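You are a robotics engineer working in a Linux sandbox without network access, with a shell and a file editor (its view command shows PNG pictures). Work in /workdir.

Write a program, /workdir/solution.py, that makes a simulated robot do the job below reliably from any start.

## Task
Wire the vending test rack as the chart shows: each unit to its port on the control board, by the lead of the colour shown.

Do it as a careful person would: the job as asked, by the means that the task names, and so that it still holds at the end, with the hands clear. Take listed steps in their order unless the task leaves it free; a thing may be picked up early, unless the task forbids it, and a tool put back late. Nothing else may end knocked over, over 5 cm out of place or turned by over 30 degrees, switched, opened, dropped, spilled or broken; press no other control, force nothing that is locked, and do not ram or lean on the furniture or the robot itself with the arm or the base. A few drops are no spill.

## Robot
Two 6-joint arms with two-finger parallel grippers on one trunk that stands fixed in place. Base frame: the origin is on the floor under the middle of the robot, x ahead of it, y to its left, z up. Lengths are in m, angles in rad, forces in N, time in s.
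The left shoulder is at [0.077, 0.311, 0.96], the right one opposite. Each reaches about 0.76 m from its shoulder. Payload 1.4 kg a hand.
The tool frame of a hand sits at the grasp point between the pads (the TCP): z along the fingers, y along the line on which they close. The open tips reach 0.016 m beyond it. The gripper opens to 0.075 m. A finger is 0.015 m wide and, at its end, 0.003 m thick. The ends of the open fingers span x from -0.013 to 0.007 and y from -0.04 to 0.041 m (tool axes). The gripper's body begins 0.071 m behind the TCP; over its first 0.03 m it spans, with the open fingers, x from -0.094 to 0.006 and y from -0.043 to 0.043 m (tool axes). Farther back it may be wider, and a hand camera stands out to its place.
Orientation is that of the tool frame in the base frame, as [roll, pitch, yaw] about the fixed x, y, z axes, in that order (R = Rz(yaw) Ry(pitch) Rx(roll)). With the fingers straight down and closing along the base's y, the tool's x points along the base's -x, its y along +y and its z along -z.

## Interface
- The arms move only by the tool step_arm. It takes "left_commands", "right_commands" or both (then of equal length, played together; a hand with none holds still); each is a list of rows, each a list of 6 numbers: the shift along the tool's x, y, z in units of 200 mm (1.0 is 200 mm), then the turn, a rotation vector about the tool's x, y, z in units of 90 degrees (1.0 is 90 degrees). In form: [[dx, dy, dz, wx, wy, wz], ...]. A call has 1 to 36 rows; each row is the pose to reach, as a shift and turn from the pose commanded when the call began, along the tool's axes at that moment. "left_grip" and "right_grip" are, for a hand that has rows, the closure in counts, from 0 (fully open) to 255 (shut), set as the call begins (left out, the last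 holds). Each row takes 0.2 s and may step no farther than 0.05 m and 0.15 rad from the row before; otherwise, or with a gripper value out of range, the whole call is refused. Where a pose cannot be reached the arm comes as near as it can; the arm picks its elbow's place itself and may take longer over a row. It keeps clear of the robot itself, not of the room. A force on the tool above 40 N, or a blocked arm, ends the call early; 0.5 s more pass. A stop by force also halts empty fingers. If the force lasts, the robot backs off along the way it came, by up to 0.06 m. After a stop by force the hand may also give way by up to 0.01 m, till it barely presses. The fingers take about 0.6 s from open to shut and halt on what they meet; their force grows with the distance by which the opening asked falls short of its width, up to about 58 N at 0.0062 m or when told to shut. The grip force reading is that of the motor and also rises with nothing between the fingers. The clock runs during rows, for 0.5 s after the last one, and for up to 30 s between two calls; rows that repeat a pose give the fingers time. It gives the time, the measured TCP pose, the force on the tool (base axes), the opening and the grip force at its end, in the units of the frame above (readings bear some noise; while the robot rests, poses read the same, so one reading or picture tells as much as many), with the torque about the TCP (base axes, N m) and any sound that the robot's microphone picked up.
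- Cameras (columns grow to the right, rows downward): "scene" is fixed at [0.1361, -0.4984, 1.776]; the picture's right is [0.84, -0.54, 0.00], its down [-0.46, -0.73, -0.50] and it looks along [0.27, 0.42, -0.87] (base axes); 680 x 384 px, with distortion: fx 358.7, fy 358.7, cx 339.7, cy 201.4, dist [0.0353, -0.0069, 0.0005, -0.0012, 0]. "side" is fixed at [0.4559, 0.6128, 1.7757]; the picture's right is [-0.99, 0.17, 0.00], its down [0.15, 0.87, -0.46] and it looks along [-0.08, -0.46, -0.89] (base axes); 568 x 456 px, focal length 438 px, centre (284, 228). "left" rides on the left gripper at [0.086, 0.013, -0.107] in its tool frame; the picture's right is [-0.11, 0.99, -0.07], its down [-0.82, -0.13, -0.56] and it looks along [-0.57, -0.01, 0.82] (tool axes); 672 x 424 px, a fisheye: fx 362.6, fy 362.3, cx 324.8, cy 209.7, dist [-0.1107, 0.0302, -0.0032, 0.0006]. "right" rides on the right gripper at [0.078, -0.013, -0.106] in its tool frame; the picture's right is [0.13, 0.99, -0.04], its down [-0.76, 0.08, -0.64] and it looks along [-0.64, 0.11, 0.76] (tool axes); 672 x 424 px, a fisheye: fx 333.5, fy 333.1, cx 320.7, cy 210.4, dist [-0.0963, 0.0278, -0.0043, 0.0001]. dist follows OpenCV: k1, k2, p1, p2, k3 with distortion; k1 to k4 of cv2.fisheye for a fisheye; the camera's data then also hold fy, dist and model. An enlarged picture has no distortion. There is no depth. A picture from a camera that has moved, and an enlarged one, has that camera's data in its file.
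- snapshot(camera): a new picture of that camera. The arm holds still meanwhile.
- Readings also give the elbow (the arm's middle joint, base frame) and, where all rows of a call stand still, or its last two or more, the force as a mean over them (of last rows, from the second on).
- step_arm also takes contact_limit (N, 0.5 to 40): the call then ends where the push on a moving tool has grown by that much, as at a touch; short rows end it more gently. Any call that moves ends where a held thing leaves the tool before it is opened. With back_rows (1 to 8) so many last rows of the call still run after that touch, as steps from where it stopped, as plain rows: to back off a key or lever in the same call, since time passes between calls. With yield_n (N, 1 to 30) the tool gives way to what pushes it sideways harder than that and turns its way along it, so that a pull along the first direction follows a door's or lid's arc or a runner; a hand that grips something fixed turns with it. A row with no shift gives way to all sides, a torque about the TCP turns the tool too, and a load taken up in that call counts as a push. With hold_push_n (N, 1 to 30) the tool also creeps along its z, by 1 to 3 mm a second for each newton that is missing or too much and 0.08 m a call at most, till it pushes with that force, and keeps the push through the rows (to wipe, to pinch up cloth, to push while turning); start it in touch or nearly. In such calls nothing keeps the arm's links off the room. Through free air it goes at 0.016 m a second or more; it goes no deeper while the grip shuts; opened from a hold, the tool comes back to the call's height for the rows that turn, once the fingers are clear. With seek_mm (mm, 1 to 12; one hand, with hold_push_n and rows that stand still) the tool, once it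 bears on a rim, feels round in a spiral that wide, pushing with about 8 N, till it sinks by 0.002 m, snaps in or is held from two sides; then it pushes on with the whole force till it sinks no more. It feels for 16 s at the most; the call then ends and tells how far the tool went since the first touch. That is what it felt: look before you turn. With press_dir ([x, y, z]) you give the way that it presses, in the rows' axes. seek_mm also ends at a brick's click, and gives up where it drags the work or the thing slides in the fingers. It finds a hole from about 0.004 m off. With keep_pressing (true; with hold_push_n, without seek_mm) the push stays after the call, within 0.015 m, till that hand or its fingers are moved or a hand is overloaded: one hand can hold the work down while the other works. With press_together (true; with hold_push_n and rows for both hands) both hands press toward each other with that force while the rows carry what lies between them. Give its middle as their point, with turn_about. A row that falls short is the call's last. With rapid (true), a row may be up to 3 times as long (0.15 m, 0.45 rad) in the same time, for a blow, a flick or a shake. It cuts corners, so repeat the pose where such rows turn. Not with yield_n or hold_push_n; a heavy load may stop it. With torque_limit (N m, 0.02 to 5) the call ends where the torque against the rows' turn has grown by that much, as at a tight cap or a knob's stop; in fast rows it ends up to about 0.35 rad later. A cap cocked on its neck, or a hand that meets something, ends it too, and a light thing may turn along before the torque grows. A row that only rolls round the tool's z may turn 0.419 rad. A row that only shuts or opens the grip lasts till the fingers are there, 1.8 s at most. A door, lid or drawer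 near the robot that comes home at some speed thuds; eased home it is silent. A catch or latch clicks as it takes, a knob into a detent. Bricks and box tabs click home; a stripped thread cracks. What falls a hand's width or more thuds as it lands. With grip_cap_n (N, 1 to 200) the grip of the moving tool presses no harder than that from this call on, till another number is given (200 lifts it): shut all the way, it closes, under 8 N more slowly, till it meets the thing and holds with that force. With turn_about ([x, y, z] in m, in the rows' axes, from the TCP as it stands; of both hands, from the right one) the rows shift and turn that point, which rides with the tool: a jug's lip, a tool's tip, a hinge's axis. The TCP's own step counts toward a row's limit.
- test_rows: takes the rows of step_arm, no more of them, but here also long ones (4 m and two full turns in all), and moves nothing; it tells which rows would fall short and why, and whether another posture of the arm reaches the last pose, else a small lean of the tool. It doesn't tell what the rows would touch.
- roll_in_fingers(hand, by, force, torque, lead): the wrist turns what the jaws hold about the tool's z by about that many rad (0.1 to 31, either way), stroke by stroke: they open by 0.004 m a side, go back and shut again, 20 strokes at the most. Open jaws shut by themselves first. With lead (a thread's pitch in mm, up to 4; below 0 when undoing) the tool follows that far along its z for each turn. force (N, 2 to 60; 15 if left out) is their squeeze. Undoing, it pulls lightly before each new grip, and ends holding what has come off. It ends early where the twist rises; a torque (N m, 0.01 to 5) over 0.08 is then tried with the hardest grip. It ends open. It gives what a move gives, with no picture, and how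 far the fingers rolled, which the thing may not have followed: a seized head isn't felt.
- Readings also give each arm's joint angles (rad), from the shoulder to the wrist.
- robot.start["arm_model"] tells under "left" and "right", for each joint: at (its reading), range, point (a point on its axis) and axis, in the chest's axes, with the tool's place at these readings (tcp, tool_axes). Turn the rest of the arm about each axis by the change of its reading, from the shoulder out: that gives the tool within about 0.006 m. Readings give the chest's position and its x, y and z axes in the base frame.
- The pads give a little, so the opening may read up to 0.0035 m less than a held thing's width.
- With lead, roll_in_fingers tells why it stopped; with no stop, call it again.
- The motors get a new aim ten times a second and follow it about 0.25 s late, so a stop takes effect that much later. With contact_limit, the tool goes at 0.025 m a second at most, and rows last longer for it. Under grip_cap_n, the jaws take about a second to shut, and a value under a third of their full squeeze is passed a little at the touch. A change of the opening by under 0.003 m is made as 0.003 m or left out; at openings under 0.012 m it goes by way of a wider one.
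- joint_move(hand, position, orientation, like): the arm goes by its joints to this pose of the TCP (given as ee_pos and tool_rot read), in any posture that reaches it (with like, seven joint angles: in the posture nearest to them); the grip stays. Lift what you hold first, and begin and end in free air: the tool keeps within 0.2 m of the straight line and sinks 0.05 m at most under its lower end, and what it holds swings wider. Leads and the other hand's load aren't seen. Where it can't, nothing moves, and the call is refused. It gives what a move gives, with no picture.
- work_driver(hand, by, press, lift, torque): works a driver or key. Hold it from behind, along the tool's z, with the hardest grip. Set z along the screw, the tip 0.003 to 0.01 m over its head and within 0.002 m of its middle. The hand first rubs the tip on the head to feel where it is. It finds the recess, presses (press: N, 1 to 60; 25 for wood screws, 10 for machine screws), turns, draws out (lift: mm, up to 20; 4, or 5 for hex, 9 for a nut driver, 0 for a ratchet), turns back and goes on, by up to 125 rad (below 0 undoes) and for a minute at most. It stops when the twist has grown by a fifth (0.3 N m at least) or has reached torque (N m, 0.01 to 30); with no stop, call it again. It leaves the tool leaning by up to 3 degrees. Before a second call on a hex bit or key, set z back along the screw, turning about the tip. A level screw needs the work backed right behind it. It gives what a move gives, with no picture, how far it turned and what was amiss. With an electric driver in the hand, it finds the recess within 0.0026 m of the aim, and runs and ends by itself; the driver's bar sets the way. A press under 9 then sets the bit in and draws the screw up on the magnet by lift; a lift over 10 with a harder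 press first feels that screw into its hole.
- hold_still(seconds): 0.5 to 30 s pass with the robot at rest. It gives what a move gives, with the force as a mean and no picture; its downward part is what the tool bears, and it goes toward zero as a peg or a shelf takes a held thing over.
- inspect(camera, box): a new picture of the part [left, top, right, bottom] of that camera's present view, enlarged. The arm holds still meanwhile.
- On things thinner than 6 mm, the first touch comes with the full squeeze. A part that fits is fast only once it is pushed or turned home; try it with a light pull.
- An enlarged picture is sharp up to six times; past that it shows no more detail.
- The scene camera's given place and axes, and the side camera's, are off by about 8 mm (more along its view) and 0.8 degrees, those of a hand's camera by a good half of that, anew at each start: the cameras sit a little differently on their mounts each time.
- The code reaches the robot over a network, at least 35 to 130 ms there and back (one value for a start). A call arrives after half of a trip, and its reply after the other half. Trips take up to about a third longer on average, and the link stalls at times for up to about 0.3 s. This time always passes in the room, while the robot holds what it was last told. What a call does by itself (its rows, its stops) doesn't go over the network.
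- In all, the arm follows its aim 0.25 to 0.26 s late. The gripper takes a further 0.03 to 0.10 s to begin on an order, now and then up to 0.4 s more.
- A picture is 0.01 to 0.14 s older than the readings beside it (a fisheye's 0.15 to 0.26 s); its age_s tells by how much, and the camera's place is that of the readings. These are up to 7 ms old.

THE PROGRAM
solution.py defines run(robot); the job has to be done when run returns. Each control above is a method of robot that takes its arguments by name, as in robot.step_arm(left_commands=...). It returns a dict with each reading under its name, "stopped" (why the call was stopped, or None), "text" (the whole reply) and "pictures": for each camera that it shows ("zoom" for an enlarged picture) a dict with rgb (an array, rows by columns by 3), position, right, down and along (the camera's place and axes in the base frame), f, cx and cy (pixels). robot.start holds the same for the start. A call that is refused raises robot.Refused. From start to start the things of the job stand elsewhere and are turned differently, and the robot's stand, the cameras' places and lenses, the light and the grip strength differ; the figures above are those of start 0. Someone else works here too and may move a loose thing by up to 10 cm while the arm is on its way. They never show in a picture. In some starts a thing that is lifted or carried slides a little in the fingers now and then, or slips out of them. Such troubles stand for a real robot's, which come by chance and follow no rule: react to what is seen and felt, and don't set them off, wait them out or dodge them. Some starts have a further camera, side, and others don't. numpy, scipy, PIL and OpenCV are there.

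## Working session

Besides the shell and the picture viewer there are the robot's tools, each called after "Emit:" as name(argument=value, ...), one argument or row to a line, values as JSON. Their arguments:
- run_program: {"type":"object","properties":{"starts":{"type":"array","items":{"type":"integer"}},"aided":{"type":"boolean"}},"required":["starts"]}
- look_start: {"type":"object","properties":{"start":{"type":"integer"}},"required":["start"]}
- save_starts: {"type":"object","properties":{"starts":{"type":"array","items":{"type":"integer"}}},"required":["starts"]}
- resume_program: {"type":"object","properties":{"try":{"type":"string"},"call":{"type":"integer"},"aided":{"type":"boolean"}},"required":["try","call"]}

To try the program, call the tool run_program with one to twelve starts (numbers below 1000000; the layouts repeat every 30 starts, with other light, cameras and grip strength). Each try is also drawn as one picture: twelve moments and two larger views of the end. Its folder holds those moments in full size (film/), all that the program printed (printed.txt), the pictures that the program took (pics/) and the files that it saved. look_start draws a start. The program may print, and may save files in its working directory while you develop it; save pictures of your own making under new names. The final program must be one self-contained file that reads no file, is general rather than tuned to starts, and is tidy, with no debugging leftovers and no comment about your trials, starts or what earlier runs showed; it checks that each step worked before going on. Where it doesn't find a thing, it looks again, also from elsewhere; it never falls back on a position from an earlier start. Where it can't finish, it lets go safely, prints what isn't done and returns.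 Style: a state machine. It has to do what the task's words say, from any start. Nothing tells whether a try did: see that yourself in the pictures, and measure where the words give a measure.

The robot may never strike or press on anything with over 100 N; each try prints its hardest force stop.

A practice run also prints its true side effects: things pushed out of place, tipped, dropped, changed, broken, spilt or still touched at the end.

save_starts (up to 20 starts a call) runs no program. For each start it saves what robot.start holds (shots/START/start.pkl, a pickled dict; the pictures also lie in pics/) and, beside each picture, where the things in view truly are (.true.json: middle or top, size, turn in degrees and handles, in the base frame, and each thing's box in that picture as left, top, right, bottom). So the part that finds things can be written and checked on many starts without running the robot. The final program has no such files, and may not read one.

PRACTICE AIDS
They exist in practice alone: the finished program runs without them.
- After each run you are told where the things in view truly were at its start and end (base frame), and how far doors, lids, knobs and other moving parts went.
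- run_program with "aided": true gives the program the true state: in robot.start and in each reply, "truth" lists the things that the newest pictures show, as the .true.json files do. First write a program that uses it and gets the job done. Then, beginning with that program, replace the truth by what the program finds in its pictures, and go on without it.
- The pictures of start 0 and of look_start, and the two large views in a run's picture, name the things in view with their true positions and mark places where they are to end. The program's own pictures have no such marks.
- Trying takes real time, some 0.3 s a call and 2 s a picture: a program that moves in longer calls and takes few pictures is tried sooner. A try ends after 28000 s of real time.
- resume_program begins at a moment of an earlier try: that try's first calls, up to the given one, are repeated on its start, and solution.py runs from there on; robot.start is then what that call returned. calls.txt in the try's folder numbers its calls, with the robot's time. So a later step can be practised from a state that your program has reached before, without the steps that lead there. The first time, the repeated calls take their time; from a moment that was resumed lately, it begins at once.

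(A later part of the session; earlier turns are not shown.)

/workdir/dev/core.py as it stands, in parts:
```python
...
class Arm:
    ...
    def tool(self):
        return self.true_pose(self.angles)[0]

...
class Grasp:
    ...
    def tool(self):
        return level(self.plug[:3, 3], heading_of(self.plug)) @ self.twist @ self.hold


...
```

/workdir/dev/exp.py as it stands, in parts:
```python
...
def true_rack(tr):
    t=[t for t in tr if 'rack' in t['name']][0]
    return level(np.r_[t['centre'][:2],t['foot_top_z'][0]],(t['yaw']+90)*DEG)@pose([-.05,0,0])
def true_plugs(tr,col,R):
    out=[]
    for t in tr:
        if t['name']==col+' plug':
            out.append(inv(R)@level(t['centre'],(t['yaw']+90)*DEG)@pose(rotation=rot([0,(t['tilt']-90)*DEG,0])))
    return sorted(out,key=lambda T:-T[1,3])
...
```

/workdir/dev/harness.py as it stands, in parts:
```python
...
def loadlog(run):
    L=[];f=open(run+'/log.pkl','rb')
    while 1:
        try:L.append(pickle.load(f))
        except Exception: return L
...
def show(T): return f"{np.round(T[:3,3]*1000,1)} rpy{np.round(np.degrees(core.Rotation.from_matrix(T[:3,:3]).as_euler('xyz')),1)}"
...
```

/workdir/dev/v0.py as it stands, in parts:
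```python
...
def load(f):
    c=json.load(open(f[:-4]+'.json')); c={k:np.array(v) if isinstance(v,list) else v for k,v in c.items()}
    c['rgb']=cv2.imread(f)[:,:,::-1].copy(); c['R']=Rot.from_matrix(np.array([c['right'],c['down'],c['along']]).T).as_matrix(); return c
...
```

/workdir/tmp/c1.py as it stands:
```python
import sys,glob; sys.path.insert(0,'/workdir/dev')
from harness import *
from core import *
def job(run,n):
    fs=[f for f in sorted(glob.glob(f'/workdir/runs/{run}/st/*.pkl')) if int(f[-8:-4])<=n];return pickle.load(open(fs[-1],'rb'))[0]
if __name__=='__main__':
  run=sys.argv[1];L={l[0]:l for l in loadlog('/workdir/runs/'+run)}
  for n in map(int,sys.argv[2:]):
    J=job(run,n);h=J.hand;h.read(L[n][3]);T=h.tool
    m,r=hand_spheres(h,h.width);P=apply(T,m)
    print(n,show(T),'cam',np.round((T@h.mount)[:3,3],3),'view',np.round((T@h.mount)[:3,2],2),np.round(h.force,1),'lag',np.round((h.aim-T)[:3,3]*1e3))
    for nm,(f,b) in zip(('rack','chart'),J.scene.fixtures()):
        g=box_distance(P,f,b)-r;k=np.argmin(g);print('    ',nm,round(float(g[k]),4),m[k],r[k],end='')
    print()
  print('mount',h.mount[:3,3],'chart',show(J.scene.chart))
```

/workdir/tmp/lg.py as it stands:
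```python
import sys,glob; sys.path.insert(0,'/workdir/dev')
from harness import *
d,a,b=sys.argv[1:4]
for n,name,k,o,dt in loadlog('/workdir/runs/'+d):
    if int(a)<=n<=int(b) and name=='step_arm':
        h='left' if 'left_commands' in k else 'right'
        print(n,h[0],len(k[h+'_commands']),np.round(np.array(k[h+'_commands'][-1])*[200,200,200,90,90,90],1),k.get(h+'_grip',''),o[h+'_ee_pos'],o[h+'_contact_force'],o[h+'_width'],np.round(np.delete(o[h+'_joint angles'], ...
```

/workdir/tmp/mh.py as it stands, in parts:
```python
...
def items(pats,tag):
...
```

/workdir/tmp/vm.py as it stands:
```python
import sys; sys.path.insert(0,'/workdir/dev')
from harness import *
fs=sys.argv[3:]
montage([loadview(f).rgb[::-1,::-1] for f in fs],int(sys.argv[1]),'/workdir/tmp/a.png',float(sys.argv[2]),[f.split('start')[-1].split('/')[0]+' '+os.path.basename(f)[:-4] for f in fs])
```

View /workdir/tmp/a.png

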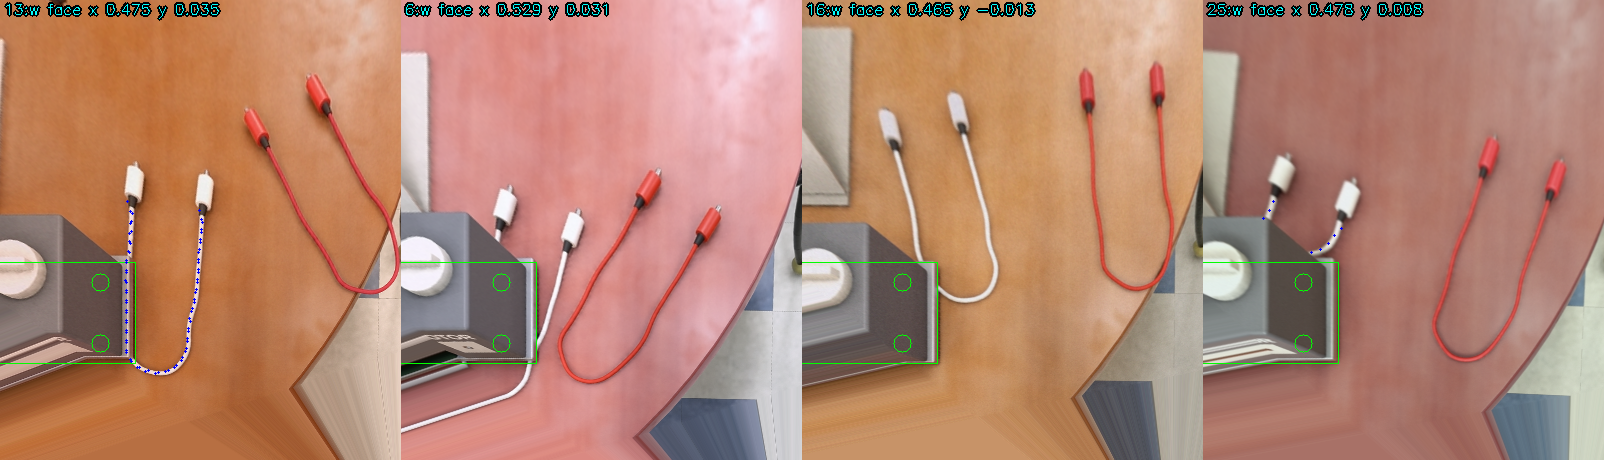

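```bash
cd /workdir; cat > tmp/o.py <<'E'
import sys,re
d,a,b=sys.argv[1:4];n=0
for l in open(f'/workdir/runs/{d}/out.txt'):
    m=re.match(r'\[(\d+)\]',l)
    if m:n=int(m[1])
    if int(a)<=n<int(b):print(re.sub(r' +',' ',re.sub(r'( r?t=\d+|rpy|True )','',l.rstrip())).replace('[ ','[').replace(' ]',']'))
E
grep -h '!!' runs/028*/out.txt | grep -v ' None snap' | cut -c1-190; python3 tmp/o.py 028_start3 228 330 | cut -c1-130
```

```text
      !! left stopped in row 2 (left hand): the arm was blocked (hand on something outside); the commanded pose is now the measured one None [111.6 245.3 115.6] rpy[-179.9   18.9  179.7] [ 4
      !! left stopped in row 2 (left hand): the arm was blocked (hand on something outside); the commanded pose is now the measured one None [103.1 245.4 128.9] rpy[179.2  25.  179.9] [-0.1 
      !! left stopped in row 2 (left hand): the arm was blocked (hand on something outside); the commanded pose is now the measured one None [106.4 247.1 123. ] rpy[-179.    33.3 -177.8] [-2
[229] CARRY yellow None
 measure_hold w 0.017 [-13. -0.1 8.3] [-180. 46.8 -179.7]
[232] LAY_DOWN yellow None
[235] CHOOSE_LEAD yellow None ([-57. 319. 9.] [0. -11. 5.], [-57. 290. 7.] [0. 0. 36.])
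[235] LOCATE yellow None
 confirm ([-57.3 315.1 1.9] [4.3 5. 6.], 0.76)
 confirm ([-59.6 285.6 8.1] [0.6 -0.3 36.9], 0.85)
[239] PLAN yellow None ([-57. 319. 9.] [0. -11. 5.], [-57. 290. 7.] [0. 0. 36.])
 plan_grasp (twist [0. 0. 24.] hold [-10.9 0. 10.4] [180. 43. 180.] open 0.040 plug [-59.6 285.6 8.1] [0.6 -0.3 36.9], [-13. 67. 4
[239] PICK yellow B
 confirm ([-62.2 287.3 8.8] [1. -0.7 36.8], 0.64)
 settle [0.8 -0.5 0.1]
 confirm ([-62.1 287.7 9.] [1.5 -0.6 37.2], 0.60)
 settle [-0.2 -0.4 -0.2]
[246] CARRY yellow B
 sight_rack tip [-29.6 2.8 16.2] [-54.6 70.1 59.7] [0.8 -3.5 -0.6]
 measure_hold w 0.0173 [-9.6 -0.1 10.2] [179.2 42.6 179.]
[250] ALIGN yellow B
 measure_hold w 0.017 [-8.1 -0.2 9.9] [179.1 43. 179.2]
 sight_rack tip [-8.4 -1.6 1.2] [-33.4 65.5 45.7] [0.1 -1.1 -0.4]
 sight_rack tip [-4.3 -0.1 1.9] [-29.3 66.9 46.5] [0.3 -1. -0.]
 sight_rack tip [-4.2 -0. 1.7] [-29.2 67. 46.3] [0.2 -1. -0.]
 sight_rack tip [-3. -0.6 1.3] [-28. 66.4 45.9] [0.2 -0.9 -0.]
[259] ENTER yellow B ([-88. 293. 9.] [0. -11. 54.], [-26. 66. 45.] [0. 1. 0.])
 press None F 3 read [-1.2 0.4 -0.6] enc [-23.5 66.2 45.4] [0.2 -2.9 -0.5] w 0.017
 press None F 6 read [-4.2 0.2 -1.4] enc [-21.1 68.7 46.] [0.6 -3.5 -0.3] w 0.017
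 sight_rack tip [2. -0.1 0.8] [-23. 67.2 44.3] [0.5 -3.5 -0.6]
 press None F 9 read [-5.7 0.8 -2.4] enc [-20.8 67.9 45.4] [0.6 -3.8 -0.4] w 0.017
 sight_rack tip [3.3 -0.1 0.9] [-21.7 67.2 44.3] [0.6 -3.8 -0.5]
[265] PUSH yellow B
 press None F 10 read [-7.4 0.7 -2.5] enc [-19.7 67.8 44.3] [0.6 -3.8 -0.4] w 0.017
 press None F 12 read [-11.1 0.1 -3.] enc [-19.1 68.2 44.9] [0.7 -3.8 -0.4] w 0.017
 press None F 14 read [-11.8 1.3 -3.1] enc [-18.1 68.4 44.8] [0.8 -3.9 -0.6] w 0.017
 press None F 16 read [-12.2 -1.6 -2.6] enc [-17.8 69.8 45.5] [1.1 -3.8 -0.5] w 0.017
 press None F 18 read [-13.3 3.9 -3.] enc [-17. 68.3 46.2] [0.8 -3.9 -0.8] w 0.017
 press None F 20 read [-16.5 -1. -1.6] enc [-15.6 70.2 46.1] [1. -4. -0.6] w 0.017
 press None F 22 read [-19.2 3.2 -0.8] enc [-14.9 68.6 46.6] [0.9 -4.1 -0.8] w 0.017
 press None F 3 read [-4.9 1.1 0.9] enc [-19.5 67. 43.] [1.1 -2.3 -0.9] w 0.017
 sight_rack tip [6.5 -0. 0.9] [-18.5 67.3 44.9] [1.1 -2.3 -0.8]
[274] BACK_OUT yellow B
 press None F -4 read [6.5 -1.7 -1.] enc [-21.8 64. 43.3] [0.7 -2. -1.1] w 0.017
 press None F -8 read [11.5 -1.9 -2.] enc [-24.1 62.7 41.6] [-0.2 -2.5 -0.9] w 0.017
[277] ALIGN yellow B
 measure_hold w 0.017 [-8.3 -0.2 10.] [-179.7 45.1 180.]
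 sight_rack tip [-7.7 -0.5 3.8] [-32.7 66.7 48.3] [0.7 -1.2 -0.3]
 sight_rack tip [-7.5 2. 1.6] [-32.5 69. 46.1] [0.7 -1.1 0.]
 sight_rack tip [-4.5 -0.2 0.6] [-29.5 66.8 45.1] [0.2 -1.3 -0.1]
[284] ENTER yellow B ([-91. 286.6 9.] [0. -11. 55.], [-28.1 64.6 44.] [0. 1. 0.])
 press None F 3 read [-0.5 -0. -1.] enc [-23.4 67. 45.5] [0.2 -3.2 -0.3] w 0.017
 press None F 6 read [-3.6 0.5 -1.7] enc [-21. 69. 45.9] [0.7 -3.7 -0.1] w 0.017
 sight_rack tip [1.9 0.4 0.9] [-23. 67.5 44.3] [0.7 -3.7 -0.3]
 press None F 9 read [-5.6 0.4 -2.5] enc [-21. 68.5 45.3] [0.8 -3.9 -0.4] w 0.017
 sight_rack tip [2.8 0.4 1.] [-22.2 67.6 44.3] [0.8 -3.9 -0.5]
[290] PUSH yellow B
 press None F 10 read [-5.3 0.5 -4.4] enc [-20.2 67.8 44.5] [0.6 -3.8 -0.5] w 0.017
 press None F 12 read [-8.9 0.7 -2.9] enc [-19. 68.3 44.7] [0.5 -4. -0.6] w 0.017
 press None F 14 read [-12.1 1.1 -1.9] enc [-17.8 68.4 45.1] [0.7 -3.9 -0.6] w 0.017
 press None F 16 read [-13.3 -1.6 -1.8] enc [-17.2 69.8 45.3] [1. -3.9 -0.6] w 0.017
 press None F 18 read [-13.6 2.8 -2.7] enc [-16.3 68.2 46.3] [0.7 -4.1 -0.7] w 0.017
 press None F 20 read [-18.2 -0.9 -0.7] enc [-15.9 70.4 46.2] [1.2 -3.9 -0.5] w 0.017
 press None F 22 read [-19.3 4.3 -0.] enc [-14.9 68.4 46.7] [1. -4.1 -0.8] w 0.017
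 press None F 3 read [-7.8 1.8 1.6] enc [-19.4 67.1 43.2] [1.2 -2.9 -0.9] w 0.017
 sight_rack tip [6.7 0.2 1.] [-18.3 67.6 44.7] [1.2 -2.8 -0.9]
[299] BACK_OUT yellow B
 press None F -4 read [5.4 -1.3 -0.1] enc [-21.2 64.2 43.6] [0.7 -2.7 -1.3] w 0.017
 press None F -8 read [9.7 -2.4 -1.3] enc [-23.5 62.8 42.2] [0.1 -2.6 -0.9] w 0.017
[302] ALIGN yellow B
 measure_hold w 0.017 [-8.3 -0.2 9.9] [179.9 45.3 179.9]
 sight_rack tip [-10.2 0.3 -0.9] [-35.2 67.4 43.8] [0.8 -0.7 -0.1]
 sight_rack tip [-4.9 1. 1.8] [-29.9 68. 46.5] [0.2 -0.7 0.1]
[307] ENTER yellow B ([-91. 283.6 9.] [0. -10. 53.], [-28.2 66.6 45.] [0. 0. 1.])
 press None F 3 read [-2.9 -0.1 0.3] enc [-25.6 67.8 49.1] [0.7 -3.3 -0.1] w 0.017
 press None F 6 read [-7. -0.5 1.5] enc [-24.3 68.6 49.6] [1.1 -3.7 -0.1] w 0.017
 sight_rack tip [-1.4 0.6 5.5] [-26.3 67.7 48.9] [1.1 -3.6 -0.3]
 press None F 9 read [-9.6 0.7 1.3] enc [-25.3 68.9 49.6] [1.3 -3.8 -0.3] w 0.017
 sight_rack tip [-1.4 0.6 5.5] [-26.3 67.8 48.9] [1.2 -3.8 -0.4]
 press None F 0 read [-3.5 0.9 -0.6] enc [-29.1 66.2 46.4] [0.9 -3.2 -0.5] w 0.017
[314] BACK_OUT yellow B
[315] ALIGN yellow B
 measure_hold w 0.017 [-8.2 -0.2 9.9] [-180. 45.3 -179.9]
 sight_rack tip [-4.7 0.3 5.2] [-29.7 67.3 49.6] [-0. -1.4 0.1]
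 sight_rack tip [-5.4 0.6 -1.1] [-30.4 67.5 43.4] [0.2 -1.1 0.2]
[320] ENTER yellow B ([-90.9 281.6 9.] [0. -11. 52.], [-29.2 65.6 42.] [-0. 1. 1.])
 press None F 3 read [-1.8 0.1 -0.5] enc [-22.6 67.4 45.1] [0.4 -3.1 -0.4] w 0.017
 press None F 6 read [-5.2 0.8 -0.1] enc [-20.6 68.8 45.5] [0.9 -3.8 -0.2] w 0.017
 sight_rack tip [2.6 0.1 0.8] [-22.3 67.3 44.2] [0.8 -3.7 -0.5]
[324] PUSH yellow B
 press None F 10 read [-8.7 1.6 -1.6] enc [-20.5 68.2 45.2] [0.8 -3.9 -0.4] w 0.017
 press None F 12 read [-9. 0.5 1.7] enc [-18.6 68.7 45.2] [0.8 -4. -0.3] w 0.017
 press None F 14 read [-11.7 0.2 3.3] enc [-17.5 69.2 45.8] [1.1 -4. -0.4] w 0.017
 press None F 16 read [-13.8 -0.5 -1.8] enc [-16.6 70.2 46.2] [1.4 -4. -0.4] w 0.017
 press None F 18 read [-17.4 4.7 1.] enc [-15.9 69. 47.1] [1.2 -4.1 -0.6] w 0.017
 press None F 20 read [-18.8 -0.9 1.2] enc [-15.6 70.7 46.9] [1.5 -4.1 -0.4] w 0.017
 press None F 22 read [-20.9 4.1 1.] enc [-14.8 69.3 48.] [1.3 -4.4 -0.7] w 0.017
 press None F 3 read [-7.4 2.2 0.4] enc [-19.1 67.6 43.6] [1.1 -3.4 -0.8] w 0.017
 sight_rack tip [5.8 0.1 0.9] [-19.2 67.4 44.4] [1.1 -3.3 -0.8]
```

```bash
cd /workdir; cat > tmp/tp.py <<'E'
import sys; sys.path.insert(0,'/workdir/tmp')
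from c1 import *
from exp import true_rack,true_plugs
run,a,b,col=sys.argv[1],int(sys.argv[2]),int(sys.argv[3]),sys.argv[4];R=None
for n,name,k,o,dt in loadlog('/workdir/runs/'+run):
    tr=o.get('truth') or []
    if any('rack' in t['name'] for t in tr):R=true_rack(tr)
    if a<=n<=b and tr and name!='step_arm':print(n,[show(p) for p in true_plugs(tr,col,R)],np.round(R[:3,3],3))
E
python3 tmp/tp.py 028_start3 255 300 yellow; ls runs/028_start3/v | sed -n '/^02[4-9]/p' | tr '\n' ' '; python3 tmp/vm.py 3 .8 runs/028_start3/v/0251* runs/028_start3/v/0259* runs/028_start3/v/0274*
```

```text
255 ['[-88. 294.   9.] rpy[  0. -11.  54.]', '[-27.  67.  45.] rpy[0. 1. 0.]'] [0.488 0.07  0.732]
257 ['[-88. 294.   9.] rpy[  0. -11.  54.]', '[-27.  67.  45.] rpy[0. 1. 0.]'] [0.488 0.07  0.732]
259 ['[-88. 293.   9.] rpy[  0. -11.  54.]', '[-26.  66.  45.] rpy[0. 1. 0.]'] [0.488 0.07  0.732]
263 ['[-88. 293.   9.] rpy[ -0. -10.  54.]', '[-21.  67.  43.] rpy[-0.  3. -1.]'] [0.488 0.07  0.732]
265 ['[-88. 293.   9.] rpy[ -0. -10.  54.]', '[-20.  67.  43.] rpy[-0.  3. -1.]'] [0.488 0.07  0.732]
274 ['[-87. 292.   9.] rpy[ -0. -10.  54.]', '[-17.  67.  44.] rpy[-0.  2. -1.]'] [0.488 0.07  0.732]
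278 ['[-91.  286.6   8. ] rpy[  0. -10.  57.]', '[-31.2  65.6  39. ] rpy[0. 1. 0.]'] [0.487 0.071 0.732]
280 ['[-91.  286.6   9. ] rpy[  0. -11.  55.]', '[-32.2  65.6  46. ] rpy[0. 1. 0.]'] [0.487 0.071 0.732]
282 ['[-91.  286.6   9. ] rpy[  0. -11.  55.]', '[-31.2  67.6  45. ] rpy[0. 1. 0.]'] [0.487 0.071 0.732]
284 ['[-91.  286.6   9. ] rpy[  0. -11.  55.]', '[-28.1  64.6  44. ] rpy[0. 1. 0.]'] [0.487 0.071 0.732]
288 ['[-86. 289.   9.] rpy[  0. -10.  53.]', '[-20.  67.  43.] rpy[-0.  3. -1.]'] [0.487 0.07  0.732]
290 ['[-86. 289.   9.] rpy[  0. -10.  53.]', '[-19.  67.  43.] rpy[-0.  3. -1.]'] [0.487 0.07  0.732]
299 ['[-86. 288.   9.] rpy[  0. -10.  53.]', '[-16.  67.  44.] rpy[ 0.  2. -2.]'] [0.487 0.07  0.732]
0241_l_confirm.pkl 0243_l_confirm.pkl 0248_l_sight_rack.pkl 0249_l_measure_hold.pkl 0251_l_measure_hold.pkl 0253_l_sight_rack.pkl 0255_l_sight_rack.pkl 0257_l_sight_rack.pkl 0259_l_sight_rack.pkl 0263_l_sight_rack.pkl 0265_l_sight_rack.pkl 0274_l_sight_rack.pkl 0278_l_measure_hold.pkl 0280_l_sight_rack.pkl 0282_l_sight_rack.pkl 0284_l_sight_rack.pkl 0288_l_sight_rack.pkl 0290_l_sight_rack.pkl 0299_l_sight_rack.pkl 
```

View /workdir/tmp/a.png

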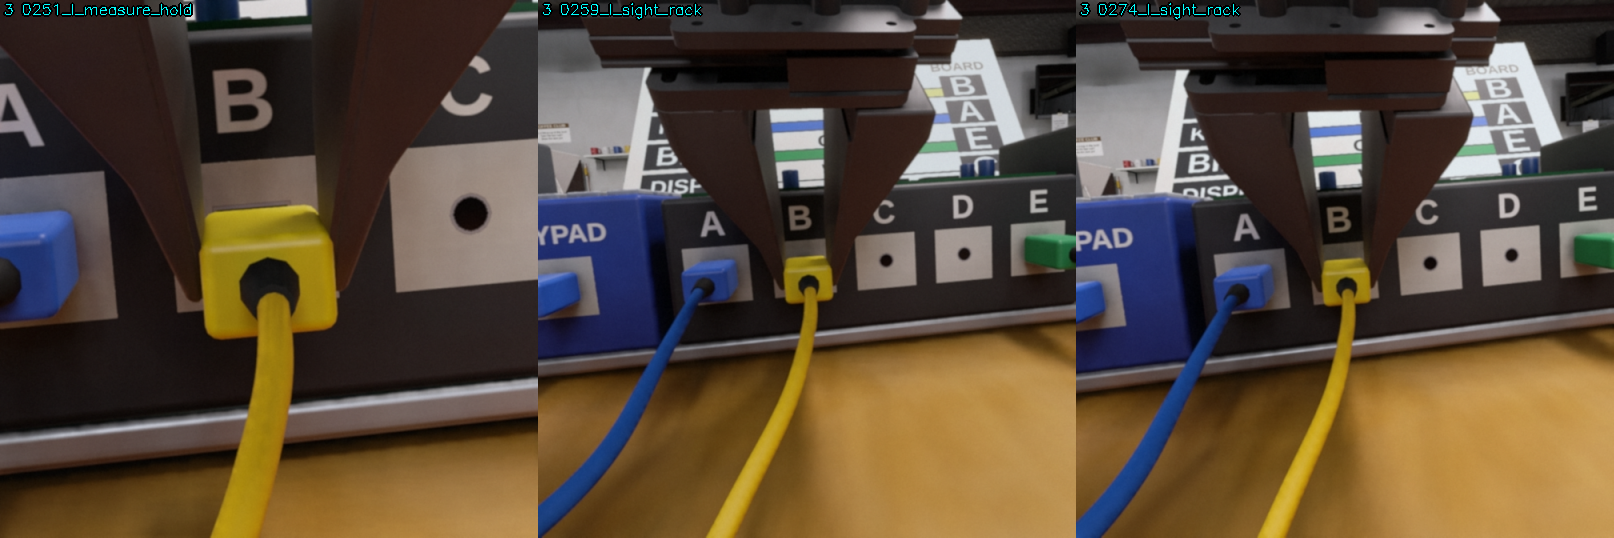

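```bash
cd /workdir; cat > tmp/sn.py <<'E'
import sys,re,glob
for p in sys.argv[1:]:
  for d in sorted(glob.glob(f'/workdir/runs/{p}*'),key=lambda d:int(d.split('start')[1])):
    o='';st=None;last=None
    for l in open(d+'/out.txt'):
        m=re.match(r'\[(\d+)\] t=(\d+) rt=(\d+) (\w+) (\w+) (\w+)',l)
        if m:
            if st and st[4]=='PUSH' and last:o+=f' {st[5][0]}{st[6][:2]}:{last}'
            if m[4] in('ENTER','REGRIP'):last=None;done=False
            st=m
        elif ' press ' in l and st[4] in('PUSH','ENTER') and not done:
            F=float(re.search(r' F (\S+)',l)[1]);rp=re.search(r'rpy\[(.*)\]',l)[1].split()
            if F>3 or 'snap' in l:done='snap' in l;last=f'{F:.0f}{"" if done else "X"}({float(rp[1]):.0f})'
    print(d.split('start')[-1],o)
E
python3 tmp/sn.py 028
```

```text
3  bKE:14(-1) bA:14(-1) gBI:18(-1) gE:12(-1) yB:22X(-4) yB:22X(-4) yB:22X(-4) yB:20(-5) yCO:22X(-3) yCO:22X(-3) wDI:10(-1) wC:16(-1) rD:14(-1) rMO:12(-1)
6  bKE:14(-1) bA:12(-1) gE:16(-1) gBI:16(-1) yB:16(-1) yCO:16(-1) rD:18(-0) rMO:18(-1)
8  bKE:14(-1) bA:12(-1) gE:14(-1) gBI:16(-1) yB:14(-0) yCO:14(-1) wC:16(-0) wDI:12(-1) rD:12(-1) rMO:12(-1)
13  bKE:16(-1) bA:14(-1) gE:14(-1) gBI:14(-1) yB:14(-0) yCO:12(-1) rD:12(-1) rMO:12(-1)
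16  bKE:14(-1) bA:14(-1) gE:14(-1) gBI:14(-1) yB:16(-0) yCO:14(-1) wC:16(-1) wDI:12(-0) rD:10(-1) rMO:12(-1)
18  bKE:16(-1) bA:14(-1) gE:16(-0) gBI:16(-0) yB:16(-1) yCO:14(-1) wC:16(-1) wDI:14(-0) rD:14(-1) rMO:12(-1)
20  bKE:16(-1) bA:20(-1) gE:14(-1) gBI:14(-1) yB:14(-0) yCO:14(-1) wC:14(-2) wDI:14(-1) rD:14(-1)
22  bKE:14(-0) bA:12(-1) gBI:14(-1) gE:12(-1) yB:18(-1) yCO:16(-1) wC:16(-1) wDI:14(-1) rD:12(-1) rMO:16(-1)
23  bKE:16(-0) bA:14(-1) gE:12(-1) gBI:12(-1) yB:14(-1) yCO:12(-1) wC:16(-1) wDI:14(-0) rD:10(-1) rMO:12(-1)
24  bKE:16(-1) bA:14(-0) gE:12(-1) gBI:14(-1) yB:16(-1) yCO:14(-1) wC:14(-0) wDI:14(-1) rMO:16(-1) rD:14(-1)
25  bKE:12(-1) bA:16(-1) gBI:14(-0) gE:14(-1) yB:14(-1) yCO:14(-1) wDI:18(-0) wC:12(-0) rD:12(-1) rMO:16(-1)
28  bKE:18(-1) bA:14(-1) gBI:14(-0) gE:14(-1) yB:14(-1) yCO:14(-0) wC:16(-0) wDI:12(-1) rMO:16(-0) rD:10(-1)
```

```bash
cd /workdir; cat > tmp/ds.py <<'E'
import sys,re,collections; sys.path.insert(0,'/workdir/tmp')
from c1 import *
C=collections.Counter()
for d in sorted(glob.glob('/workdir/runs/028*')):
  for n,name,k,o,dt in loadlog(d):
    if name=='step_arm':
        t=re.sub(r'-?[\d.]+','#',o['text']);key=t[:t.find('clock')] if 'clock' in t else t[:200]
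        C[key[:260]]+=1
        if C[key[:260]]<3 and 'short' in key:print(d[-8:],n,o['text'][:400],[a for a in o if a not in('text','truth')])
for k,v in C.most_common():print(v,repr(k))
for f in sorted(glob.glob('/workdir/runs/028_start3/st/*.pkl')):
    if 170<int(f[-8:-4])<260:
        J,n=pickle.load(open(f,'rb'));h=J.hands[0];print(f[-8:-4],n,np.round((h.command-h.angles)*1e3))
E
python3 tmp/ds.py
```

```text
5130 ''
0173 push [-3. -2. -4.  3. -6.  1.]
0180 check [-3. -2. -4.  3. -6.  1.]
0183 choose_lead [-3. -2. -4.  3. -6.  1.]
0184 locate [-3. -2. -4.  3. -6.  1.]
0189 plan [-1. -3. -2.  4.  7.  3.]
0201 choose_lead [ -1. -12.   4.  -5.  -4.   2.]
0205 plan [  5. -11.  27.  -1.   6.   5.]
0214 hoist [ -5. -11.   1.  -2.   5.   1.]
0227 land [ -3.  10. -22.  16.  -6.  -4.]
0229 carry [ -4. -12.  13. -12.  -9.  -5.]
0232 lay_down [ 4.  0. -2. -2.  7. 11.]
0235 choose_lead [  6. -21. -59. 136.  10.   6.]
0239 plan [  -1.  122. -161.  105.   -5.   -1.]
0246 carry [ -5.  10. -61. 109. -10.   7.]
0250 align [-21.   9. -64. 112. -41.  14.]
0259 enter [-23.  10. -56.  91. -41.   8.]
```

```bash
cd /workdir; python3 tmp/lg.py 028_start3 230 240; cat > tmp/ds.py <<'E'
import sys,re,collections; sys.path.insert(0,'/workdir/tmp')
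from c1 import *
C=collections.defaultdict(list)
for d in sorted(glob.glob(f'/workdir/runs/{sys.argv[1]}*')):
  for n,name,k,o,dt in loadlog(d):
    if name=='step_arm':
        t=re.sub(r'-?\d[\d.]*','#',o['text'])
        for l in t.split('\n'):
            if not re.match(r'(left_|right_|clock|chest|heard)',l):C[l[:330]].append(f'{d.split("start")[1]}:{n}')
for k,v in C.items():print(len(v),repr(k),v[:14])
E
python3 tmp/ds.py 028
```

```text
230 l 12 [148.7 -10.2 121.1  -9.9  -6.6 -10.6]  [0.3952, 0.3735, 0.803] [0.3, 0.3, 1.3] 0.017 [-0.21  0.22  2.72 -0.67  1.59 -0.01]  
232 l 3 [ 6.6 -3.8 20.8 -0.3  0.4 -0.5]  [0.4043, 0.3726, 0.7818] [-0.2, 0.5, 1.8] 0.017 [-0.19  0.35  2.68 -0.75  1.6   0.  ]  
233 l 3 [17.8 -1.5 18.4 -0.1 -0.4 -0.2]  [0.4211, 0.3749, 0.77] [-1.1, 0.6, 6.3] 0.017 [-0.19  0.48  2.66 -0.93  1.6   0.01]  
234 l 3 [ 0.  0.  0.  0.  0. -0.] 150 [0.4228, 0.3759, 0.772] [0.0, 0.2, 0.4] 0.031 [-0.19  0.48  2.66 -0.94  1.6   0.01]  
235 l 5 [-39.1   0.6 -32.3   0.   -0.1  -0. ]  [0.4061, 0.3718, 0.8065] [0.4, 1.0, -1.7] 0.031 [-0.19  0.25  2.72 -0.75  1.61  0.01]  
236 l 8 [-161.7   -7.3  -68.3   13.1   34.    22.4] 0 [0.448, 0.3727, 0.9794] [2.0, 0.7, 0.4] 0.0746 [-0.17  0.33  1.43  1.06  1.5  -0.38]  
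240 l 13 [ 73.  -38.9 161.1 -33.  -25.8 -64. ] 119 [0.4243, 0.347, 0.8015] [-3.6, 1.4, 0.9] 0.0396 [ 0.08  0.36  2.34 -0.07  2.24  0.95]  
2907 "right joints allow a turn about the tool's z of: [#, #]" ['13:1', '13:15', '13:17', '13:19', '13:21', '13:23', '13:25', '13:27', '13:29', '13:31', '13:33', '13:35', '13:110', '13:112']
2223 "left joints allow a turn about the tool's z of: [#, #]" ['13:2', '13:4', '13:6', '13:8', '13:10', '13:12', '13:14', '13:36', '13:38', '13:40', '13:42', '13:44', '13:46', '13:48']
871 'stops so far: #' ['13:384', '13:385', '13:386', '13:387', '13:388', '13:389', '13:390', '13:391', '13:392', '13:393', '13:394', '13:395', '13:396', '13:397']
3 'stopped in row # (left hand): the arm was blocked (hand on something outside); the commanded pose is now the measured one' ['13:384', '3:682', '6:396']
352 'head pan, tilt: [#, #]' ['22:1', '22:2', '22:4', '22:6', '22:8', '22:10', '22:12', '22:14', '22:15', '22:17', '22:19', '22:21', '22:23', '22:25']
1 "left hand out of reach, approached as far as the arm can: row # (row #: the arm can't take that pose from this posture; short by # m and # rad)" ['3:234']
```

```bash
cd /workdir; python3 tmp/o.py 028_start20 502 582 | grep -v -e press -e sight_rack | cut -c1-150; python3 tmp/tp.py 028_start20 505 560 red; python3 tmp/o.py 028_start28 405 470 | cut -c1-130 | head -40
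```

```text
[502] CHOOSE_LEAD white DISPLAY ([-13.8 24.4 45.] [0. 0. 1.], [-14. -207.9 45.] [0. 0. 0.])
[502] LOCATE red DISPLAY
[504] PLAN red DISPLAY ([206.6 -469.8 7.] [0. 0. -4.], [202. -539.7 7.] [0. 0. -4.])
 plan_grasp (twist [0. 0. 0.] hold [-10.9 0. 10.4] [180. 43. 180.] open 0.036 plug [218.5 -472.4 4.7] [0.5 -1.8 -3.7], [-13. -15. 45.] [0. 0. 0.])
[504] PICK red D
 confirm ([224.2 -472.9 8.7] [0.2 -1.6 -4.], 0.73)
 settle [0.7 -0.4 0.4]
 confirm ([226.7 -472.8 9.4] [1.7 -1.5 -4.], 0.50)
 settle [0.5 -0.4 -0.]
[511] HOIST red D
 pull [-51. -462. 441.]
[523] LAND red D
[525] CARRY red D
 measure_hold w 0.0125 [-11.1 -0.3 9.2] [-179.7 41.7 -179.4]
[529] ALIGN red D
 measure_hold w 0.0125 [-10.7 -0.2 9.1] [-179.6 41.8 -179.3]
[536] ENTER red D ([-28. -16.9 45.] [0. -1. -0.], [-245.8 -178.8 -160.] [-0. -88. -67.])
[540] PUSH red D
 !! right None snap [-15.9 -18.7 55.] [-179. 42.7 -179.2] [-16. -2.1 0.7]
[548] CHECK red D ([-13.9 -15.7 45.] [0. -1. -0.], [-251.6 -175.5 -150.] [-0. -88. -74.])
 in_socket [-10. -15.1 45.] [0.1 -1.3 0.1]
[551] CHOOSE_LEAD red D ([-13.9 -15.7 45.] [0. -1. -0.], [-251.6 -175.5 -150.] [-0. -88. -74.])
[551] LOCATE red D
[565] CHOOSE_LEAD red D ([-13.9 -15.7 45.] [0. -1. -0.], [-251.6 -175.5 -150.] [-0. -88. -74.])
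[565] LOCATE red D
[579] CHOOSE_LEAD red D ([-13.9 -15.7 45.] [0. -1. -0.], [-251.6 -175.5 -150.] [-0. -88. -74.])
[579] CHECK white DISPLAY ([-13.8 24.4 45.] [-0. 1. 2.], [-14. -207.9 45.] [0. 0. -1.])
 in_socket [-12.1 -206.8 45.] [0.1 -1.3 -1.]
506 ['[ 206.6 -469.8    7. ] rpy[ 0.  0. -4.]', '[ 202.  -539.7    7. ] rpy[ 0.  0. -4.]'] [0.506 0.152 0.747]
508 ['[ 206.6 -469.8    7. ] rpy[ 0.  0. -4.]', '[ 202.  -539.7    7. ] rpy[ 0.  0. -4.]'] [0.506 0.152 0.747]
527 ['[-49.3 -21.8  61. ] rpy[0. 0. 0.]', '[-239.  -202.2 -169. ] rpy[ -0. -83. -57.]'] [0.506 0.152 0.747]
528 ['[-49.3 -21.8  61. ] rpy[0. 0. 0.]', '[-224.2 -168.9 -172. ] rpy[  0. -83. -53.]'] [0.506 0.152 0.747]
530 ['[-41.8 -13.2  44. ] rpy[ 0. -1. -0.]', '[-232.4 -171.5 -168. ] rpy[ -0. -84. -57.]'] [0.506 0.152 0.747]
532 ['[-31.8 -13.7  46. ] rpy[ 0. -1. -0.]', '[-233.3 -170.4 -162. ] rpy[  0. -85. -63.]'] [0.506 0.152 0.747]
534 ['[-29.9 -14.8  45. ] rpy[ 0. -1. -0.]', '[-238.5 -173.1 -161. ] rpy[ -0. -87. -65.]'] [0.506 0.152 0.747]
536 ['[-28.  -16.9  45. ] rpy[ 0. -1. -0.]', '[-245.8 -178.8 -160. ] rpy[ -0. -88. -67.]'] [0.506 0.152 0.747]
540 ['[-20.  -16.4  45. ] rpy[0. 0. 0.]', '[-249.7 -177.6 -154. ] rpy[  0. -88. -70.]'] [0.506 0.152 0.747]
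550 ['[-13.9 -15.7  45. ] rpy[ 0. -1. -0.]', '[-251.6 -175.5 -150. ] rpy[ -0. -88. -74.]'] [0.506 0.152 0.747]
551 ['[-13.9 -15.7  45. ] rpy[ 0. -1. -0.]', '[-251.6 -175.5 -150. ] rpy[ -0. -88. -74.]'] [0.506 0.152 0.747]
553 ['[-13.9 -15.7  45. ] rpy[ 0. -1. -0.]', '[-251.6 -175.5 -150. ] rpy[ -0. -88. -74.]'] [0.506 0.152 0.747]
555 ['[-13.9 -15.7  45. ] rpy[ 0. -1. -0.]', '[-251.6 -175.5 -150. ] rpy[ -0. -88. -74.]'] [0.506 0.152 0.747]
557 ['[-13.9 -15.7  45. ] rpy[ 0. -1. -0.]', '[-251.6 -175.5 -150. ] rpy[ -0. -88. -74.]'] [0.506 0.152 0.747]
559 ['[-13.9 -15.7  45. ] rpy[ 0. -1. -0.]', '[-251.6 -175.5 -150. ] rpy[ -0. -88. -74.]'] [0.506 0.152 0.747]
[405] CARRY red None
 measure_hold w 0.0126 [-15.8 -1.2 16.6] [179.7 24. 180.]
[408] LAY_DOWN red None
[411] CHOOSE_LEAD red None ([-53.4 -191.7 8.] [0. 0. 170.], [-69.9 -234.3 7.] [0. 0. 174.])
[411] LOCATE red None
 confirm ([-6.9 -127.1 5.3] [1.4 3. 97.1], 0.32)
[416] PLAN red None ([-53.4 -191.7 8.] [0. 0. 170.], [-69.9 -234.3 7.] [0. 0. 174.])
 plan_grasp (twist [0. 0. 0.] hold [-10.3 0. 11.] [180. 40. 180.] open 0.036 plug [-52.5 -189.2 6.3] [0.1 -0.1 -9.9], [-13. -15. 4
[416] PICK red D
 confirm ([-52.5 -189.2 7.] [0. 0. -9.9], 0.00)
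[418] WITHDRAW red D
[420] CHOOSE_LEAD red D ([-53.4 -191.7 8.] [0. 0. 170.], [-69.9 -234.3 7.] [0. 0. 174.])
[420] LOCATE red D
 confirm ([-18. -5.7 8.5] [1.9 10.1 -174.], 0.33)
 confirm ([-52.5 -189.5 7.3] [0. 0.1 -9.7], 0.88)
[426] PLAN red D ([-53.4 -191.7 8.] [0. 0. 170.], [-69.9 -234.3 7.] [0. 0. 174.])
 plan_grasp (twist [0. 0. -24.] hold [-10.3 0. 11.] [180. 40. 180.] open 0.036 plug [-52.5 -189.5 7.3] [0. 0.1 -9.7], [-13. -15. 4
[426] PICK red D
 confirm ([-55.4 -188.1 8.8] [-2.4 -1.9 -8.4], 0.82)
 settle [1.3 1. -0.5]
 confirm ([-55.1 -188.2 8.9] [-0.3 -1.4 -8.6], 0.77)
 settle [1. -0.2 1.4]
[433] CARRY red D
 sight_rack tip [-22.8 -36.8 8.8] [-45.3 -51. 54.2] [-6.1 1.1 -2.1]
 measure_hold w 0.0126 [-13.2 -1.2 12.3] [179.7 42.4 -179.9]
[437] ALIGN red D
 measure_hold w 0.0126 [-12.9 -1.2 12.7] [179.7 40. -179.8]
 sight_rack tip [-14.8 -32.9 3.5] [-37.3 -47.5 48.8] [-7.4 0.7 -1.]
 sight_rack tip [-14.9 -32.6 3.] [-37.4 -47.3 48.5] [-8. 1.3 -0.8]
 sight_rack tip [-14.9 -32.5 2.6] [-37.4 -47.3 48.3] [-8. 1.6 -0.5]
 sight_rack tip [-14.9 -32.4 2.7] [-37.4 -47.2 48.3] [-8. 1.6 -0.5]
 sight_rack tip [-14.9 -32.3 2.6] [-37.3 -47.1 48.4] [-8.1 1.8 -0.5]
[448] BACK_OUT red D
[449] ALIGN red D
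 measure_hold w 0.0126 [-11.5 -1.3 13.] [179. 36.9 179.1]
 sight_rack tip [-15.4 -31.1 3.6] [-37.9 -45.8 49.1] [-6.9 1.3 -0.7]
 sight_rack tip [-15.3 -30.7 3.5] [-37.8 -45.5 49.1] [-7.1 1.6 -0.7]
 sight_rack tip [-15.4 -30.5 3.1] [-37.9 -45.3 48.9] [-7.1 1.8 -0.6]
 sight_rack tip [-15.4 -30.5 3.] [-37.9 -45.3 48.8] [-7.1 1.9 -0.6]
 sight_rack tip [-15.4 -30.4 2.8] [-37.9 -45.2 48.7] [-7.1 2.3 -0.5]
```

```bash
cd /workdir; ls runs/028_start20/v | sed -n '/^05[4-8]/p' | tr '\n' ' '; ls runs/028_start20/film; python3 tmp/vm.py 4 .6 $(ls runs/028_start20/v/05[4-6]*look_out* | head -7) $(ls runs/028_start20/v/052*sight* | head -1)
```

```text
0540_r_sight_rack.pkl 0550_r_sight_rack.pkl 0551_r_in_socket.pkl 0553_r_look_out.pkl 0555_r_look_out.pkl 0557_r_look_out.pkl 0559_r_look_out.pkl 0561_r_look_out.pkl 0563_r_look_out.pkl 0565_r_look_out.pkl 0567_r_look_out.pkl 0569_r_look_out.pkl 0571_r_look_out.pkl 0573_r_look_out.pkl 0575_r_look_out.pkl 0577_r_look_out.pkl 0579_r_look_out.pkl 0581_r_sight_rack.pkl 0582_r_in_socket.pkl 0584_r_sight_rack.pkl 0585_r_in_socket.pkl 0587_r_sight_rack.pkl 0588_r_in_socket.pkl 00_0s.png
01_37s.png
02_67s.png
03_102s.png
04_127s.png
05_182s.png
06_227s.png
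07_317s.png
08_390s.png
09_535s.png
10_626s.png
11_713s.png
```

View /workdir/tmp/a.png

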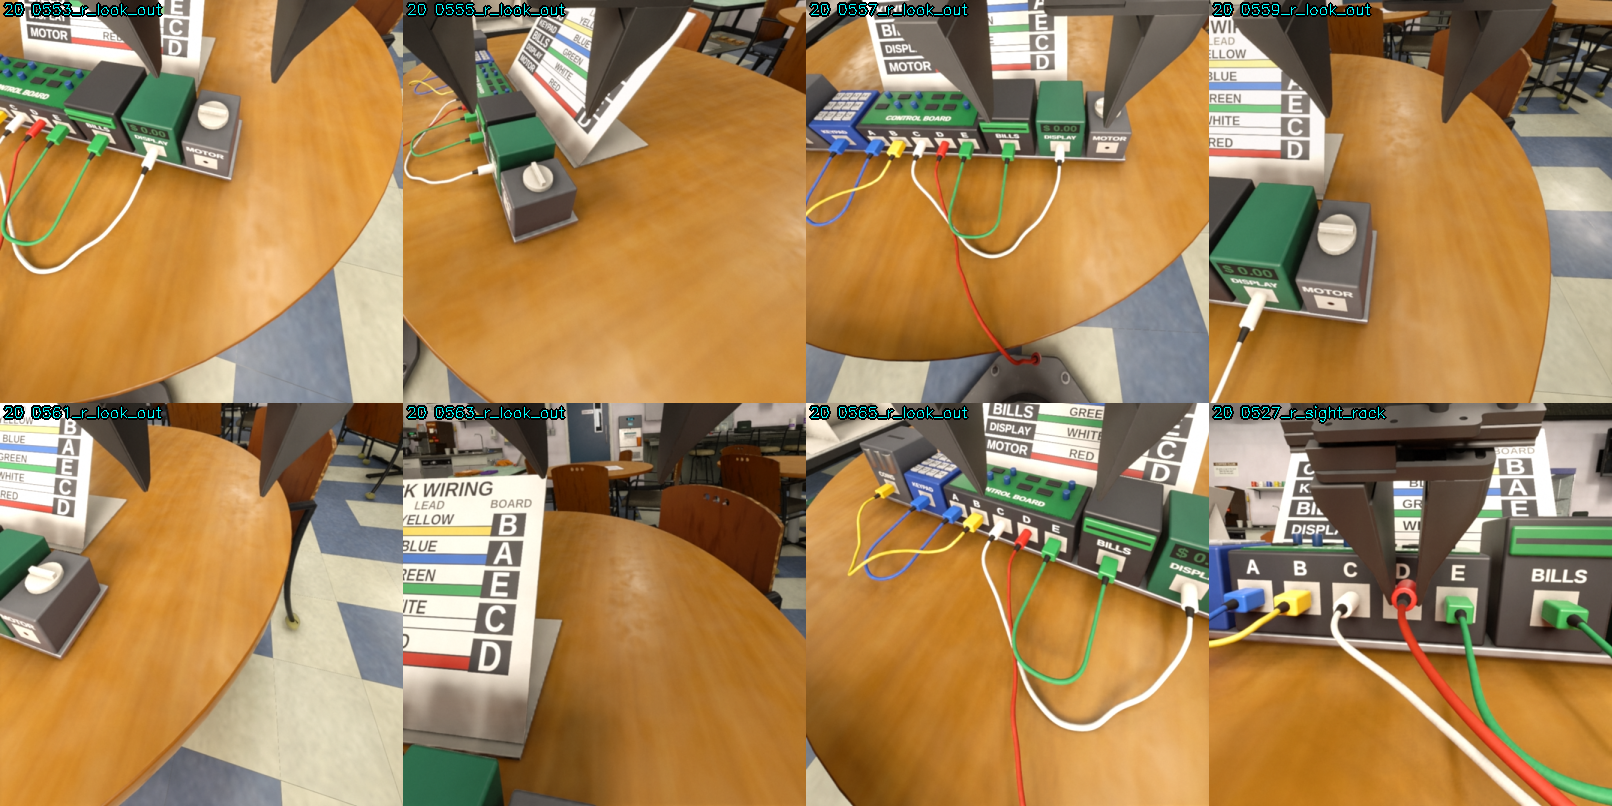

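```bash
cd /workdir; cat > tmp/ld.py <<'E'
import sys,re; sys.path.insert(0,'/workdir/tmp')
from c1 import *
rows=[]
for p in sys.argv[1:]:
  for d in sorted(glob.glob(f'/workdir/runs/{p}*'),key=lambda d:int(d.split('start')[1])):
    cur=None
    for l in open(d+'/out.txt'):
        m=re.match(r'\[(\d+)\] t=(\d+) rt=(\d+) (\w+) (\w+) (\w+)',l)
        if not m:continue
        if m[4]=='LAND':cur=[m[5],m[6],int(m[1])]
        elif cur and m[4] in('CHECK','CHOOSE_LEAD'):
            v=np.array(re.findall(r'-?\d+\.\d*',l[m.end():]),float).reshape(-1,6);J=job(d.split('/')[-1],cur[2])
            rows.append(f'{cur[0]:6s} {cur[1]:4s} s{d.split("start")[1]:3s} top {np.round(J.hand.tool[:2,3]*1e3).astype(int)} '+' '.join(str(np.round(x[[0,1,2,5]]).astype(int)) for x in v if x[2]<35));cur=None
print('\n'.join(sorted(rows)))
E
python3 tmp/ld.py 028
```

```text
red    D    s13  top [   3 -417] [ -94 -269    7  -54]
red    D    s16  top [  14 -430] [-102 -277    7  -58]
red    D    s18  top [ -29 -437] [ -65 -250    7  -43]
red    D    s20  top [ -51 -462] [-252 -176 -150  -74]
red    D    s23  top [ -18 -384] [ -84 -271    7  -52]
red    D    s25  top [ -23 -409] [ -95 -272    7  -55]
red    D    s3   top [  -8 -456] [ -78 -264    7  -48]
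red    D    s6   top [ -49 -425] [-160 -258    7  -72]
red    D    s8   top [  -5 -426] [ -86 -256    7  -49]
red    None s22  top [ -41 -383] [ -70 -227    9  -23] [ -80 -281    7  -16]
red    None s24  top [  87 -525] [ -70 -299   10   -8] [ -81 -319    7  -42]
red    None s28  top [  30 -449] [ -53 -192    8  170] [ -70 -234    7  174]
white  C    s16  top [ 104 -416] [ -82 -223    7  -59]
white  C    s18  top [ -26 -412] [ -91 -218    7  -60]
white  C    s24  top [ -48 -372] [-115 -210    7  -63]
white  C    s28  top [  28 -410] [ -74 -232    8  -57]
white  C    s3   top [  95 -417] [-60  32   7  24] [ -83 -154    7  -49]
white  C    s8   top [  98 -417] [-68  27   8  29] [ -76 -209    7  -50]
white  None s20  top [ -48 -418] [ -54 -275    7  -32] [ -70 -301    9  -10]
white  None s22  top [ -31 -365] [ -60 -219    7  -21] [ -68 -244    7    8]
white  None s23  top [ -16 -379] [ -76 -253    7  -32] [ -73 -303    9   -9]
white  None s25  top [ -17 -376] [ -73 -165   11 -178] [ -69 -226    7  176]
yellow B    s13  top [  4 377] [-99 252   7  52]
yellow B    s16  top [-58 375] [-114  254    7   56]
yellow B    s24  top [ 92 411] [-102  236    7   55]
yellow B    s25  top [-30 391] [-108  252    7   54]
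yellow B    s28  top [ 89 400] [-105  255    7   57]
yellow B    s8   top [ 96 411] [-104  244    7   54]
yellow None s18  top [ 78 385] [-63 302   9  10] [-70 230   7  15]
yellow None s20  top [101 385] [-57 307  22  12] [-66 302   7  57]
yellow None s22  top [-33 392] [-88 349  13  92] [-68 292  13 -78]
yellow None s23  top [ 14 375] [-88 272   7  14] [-69 231   8  24]
yellow None s3   top [-27 354] [-57 319   9   5] [-57 290   7  36]
yellow None s6   top [-63 360] [-111  264    7    5] [-69 227   9  24]
```

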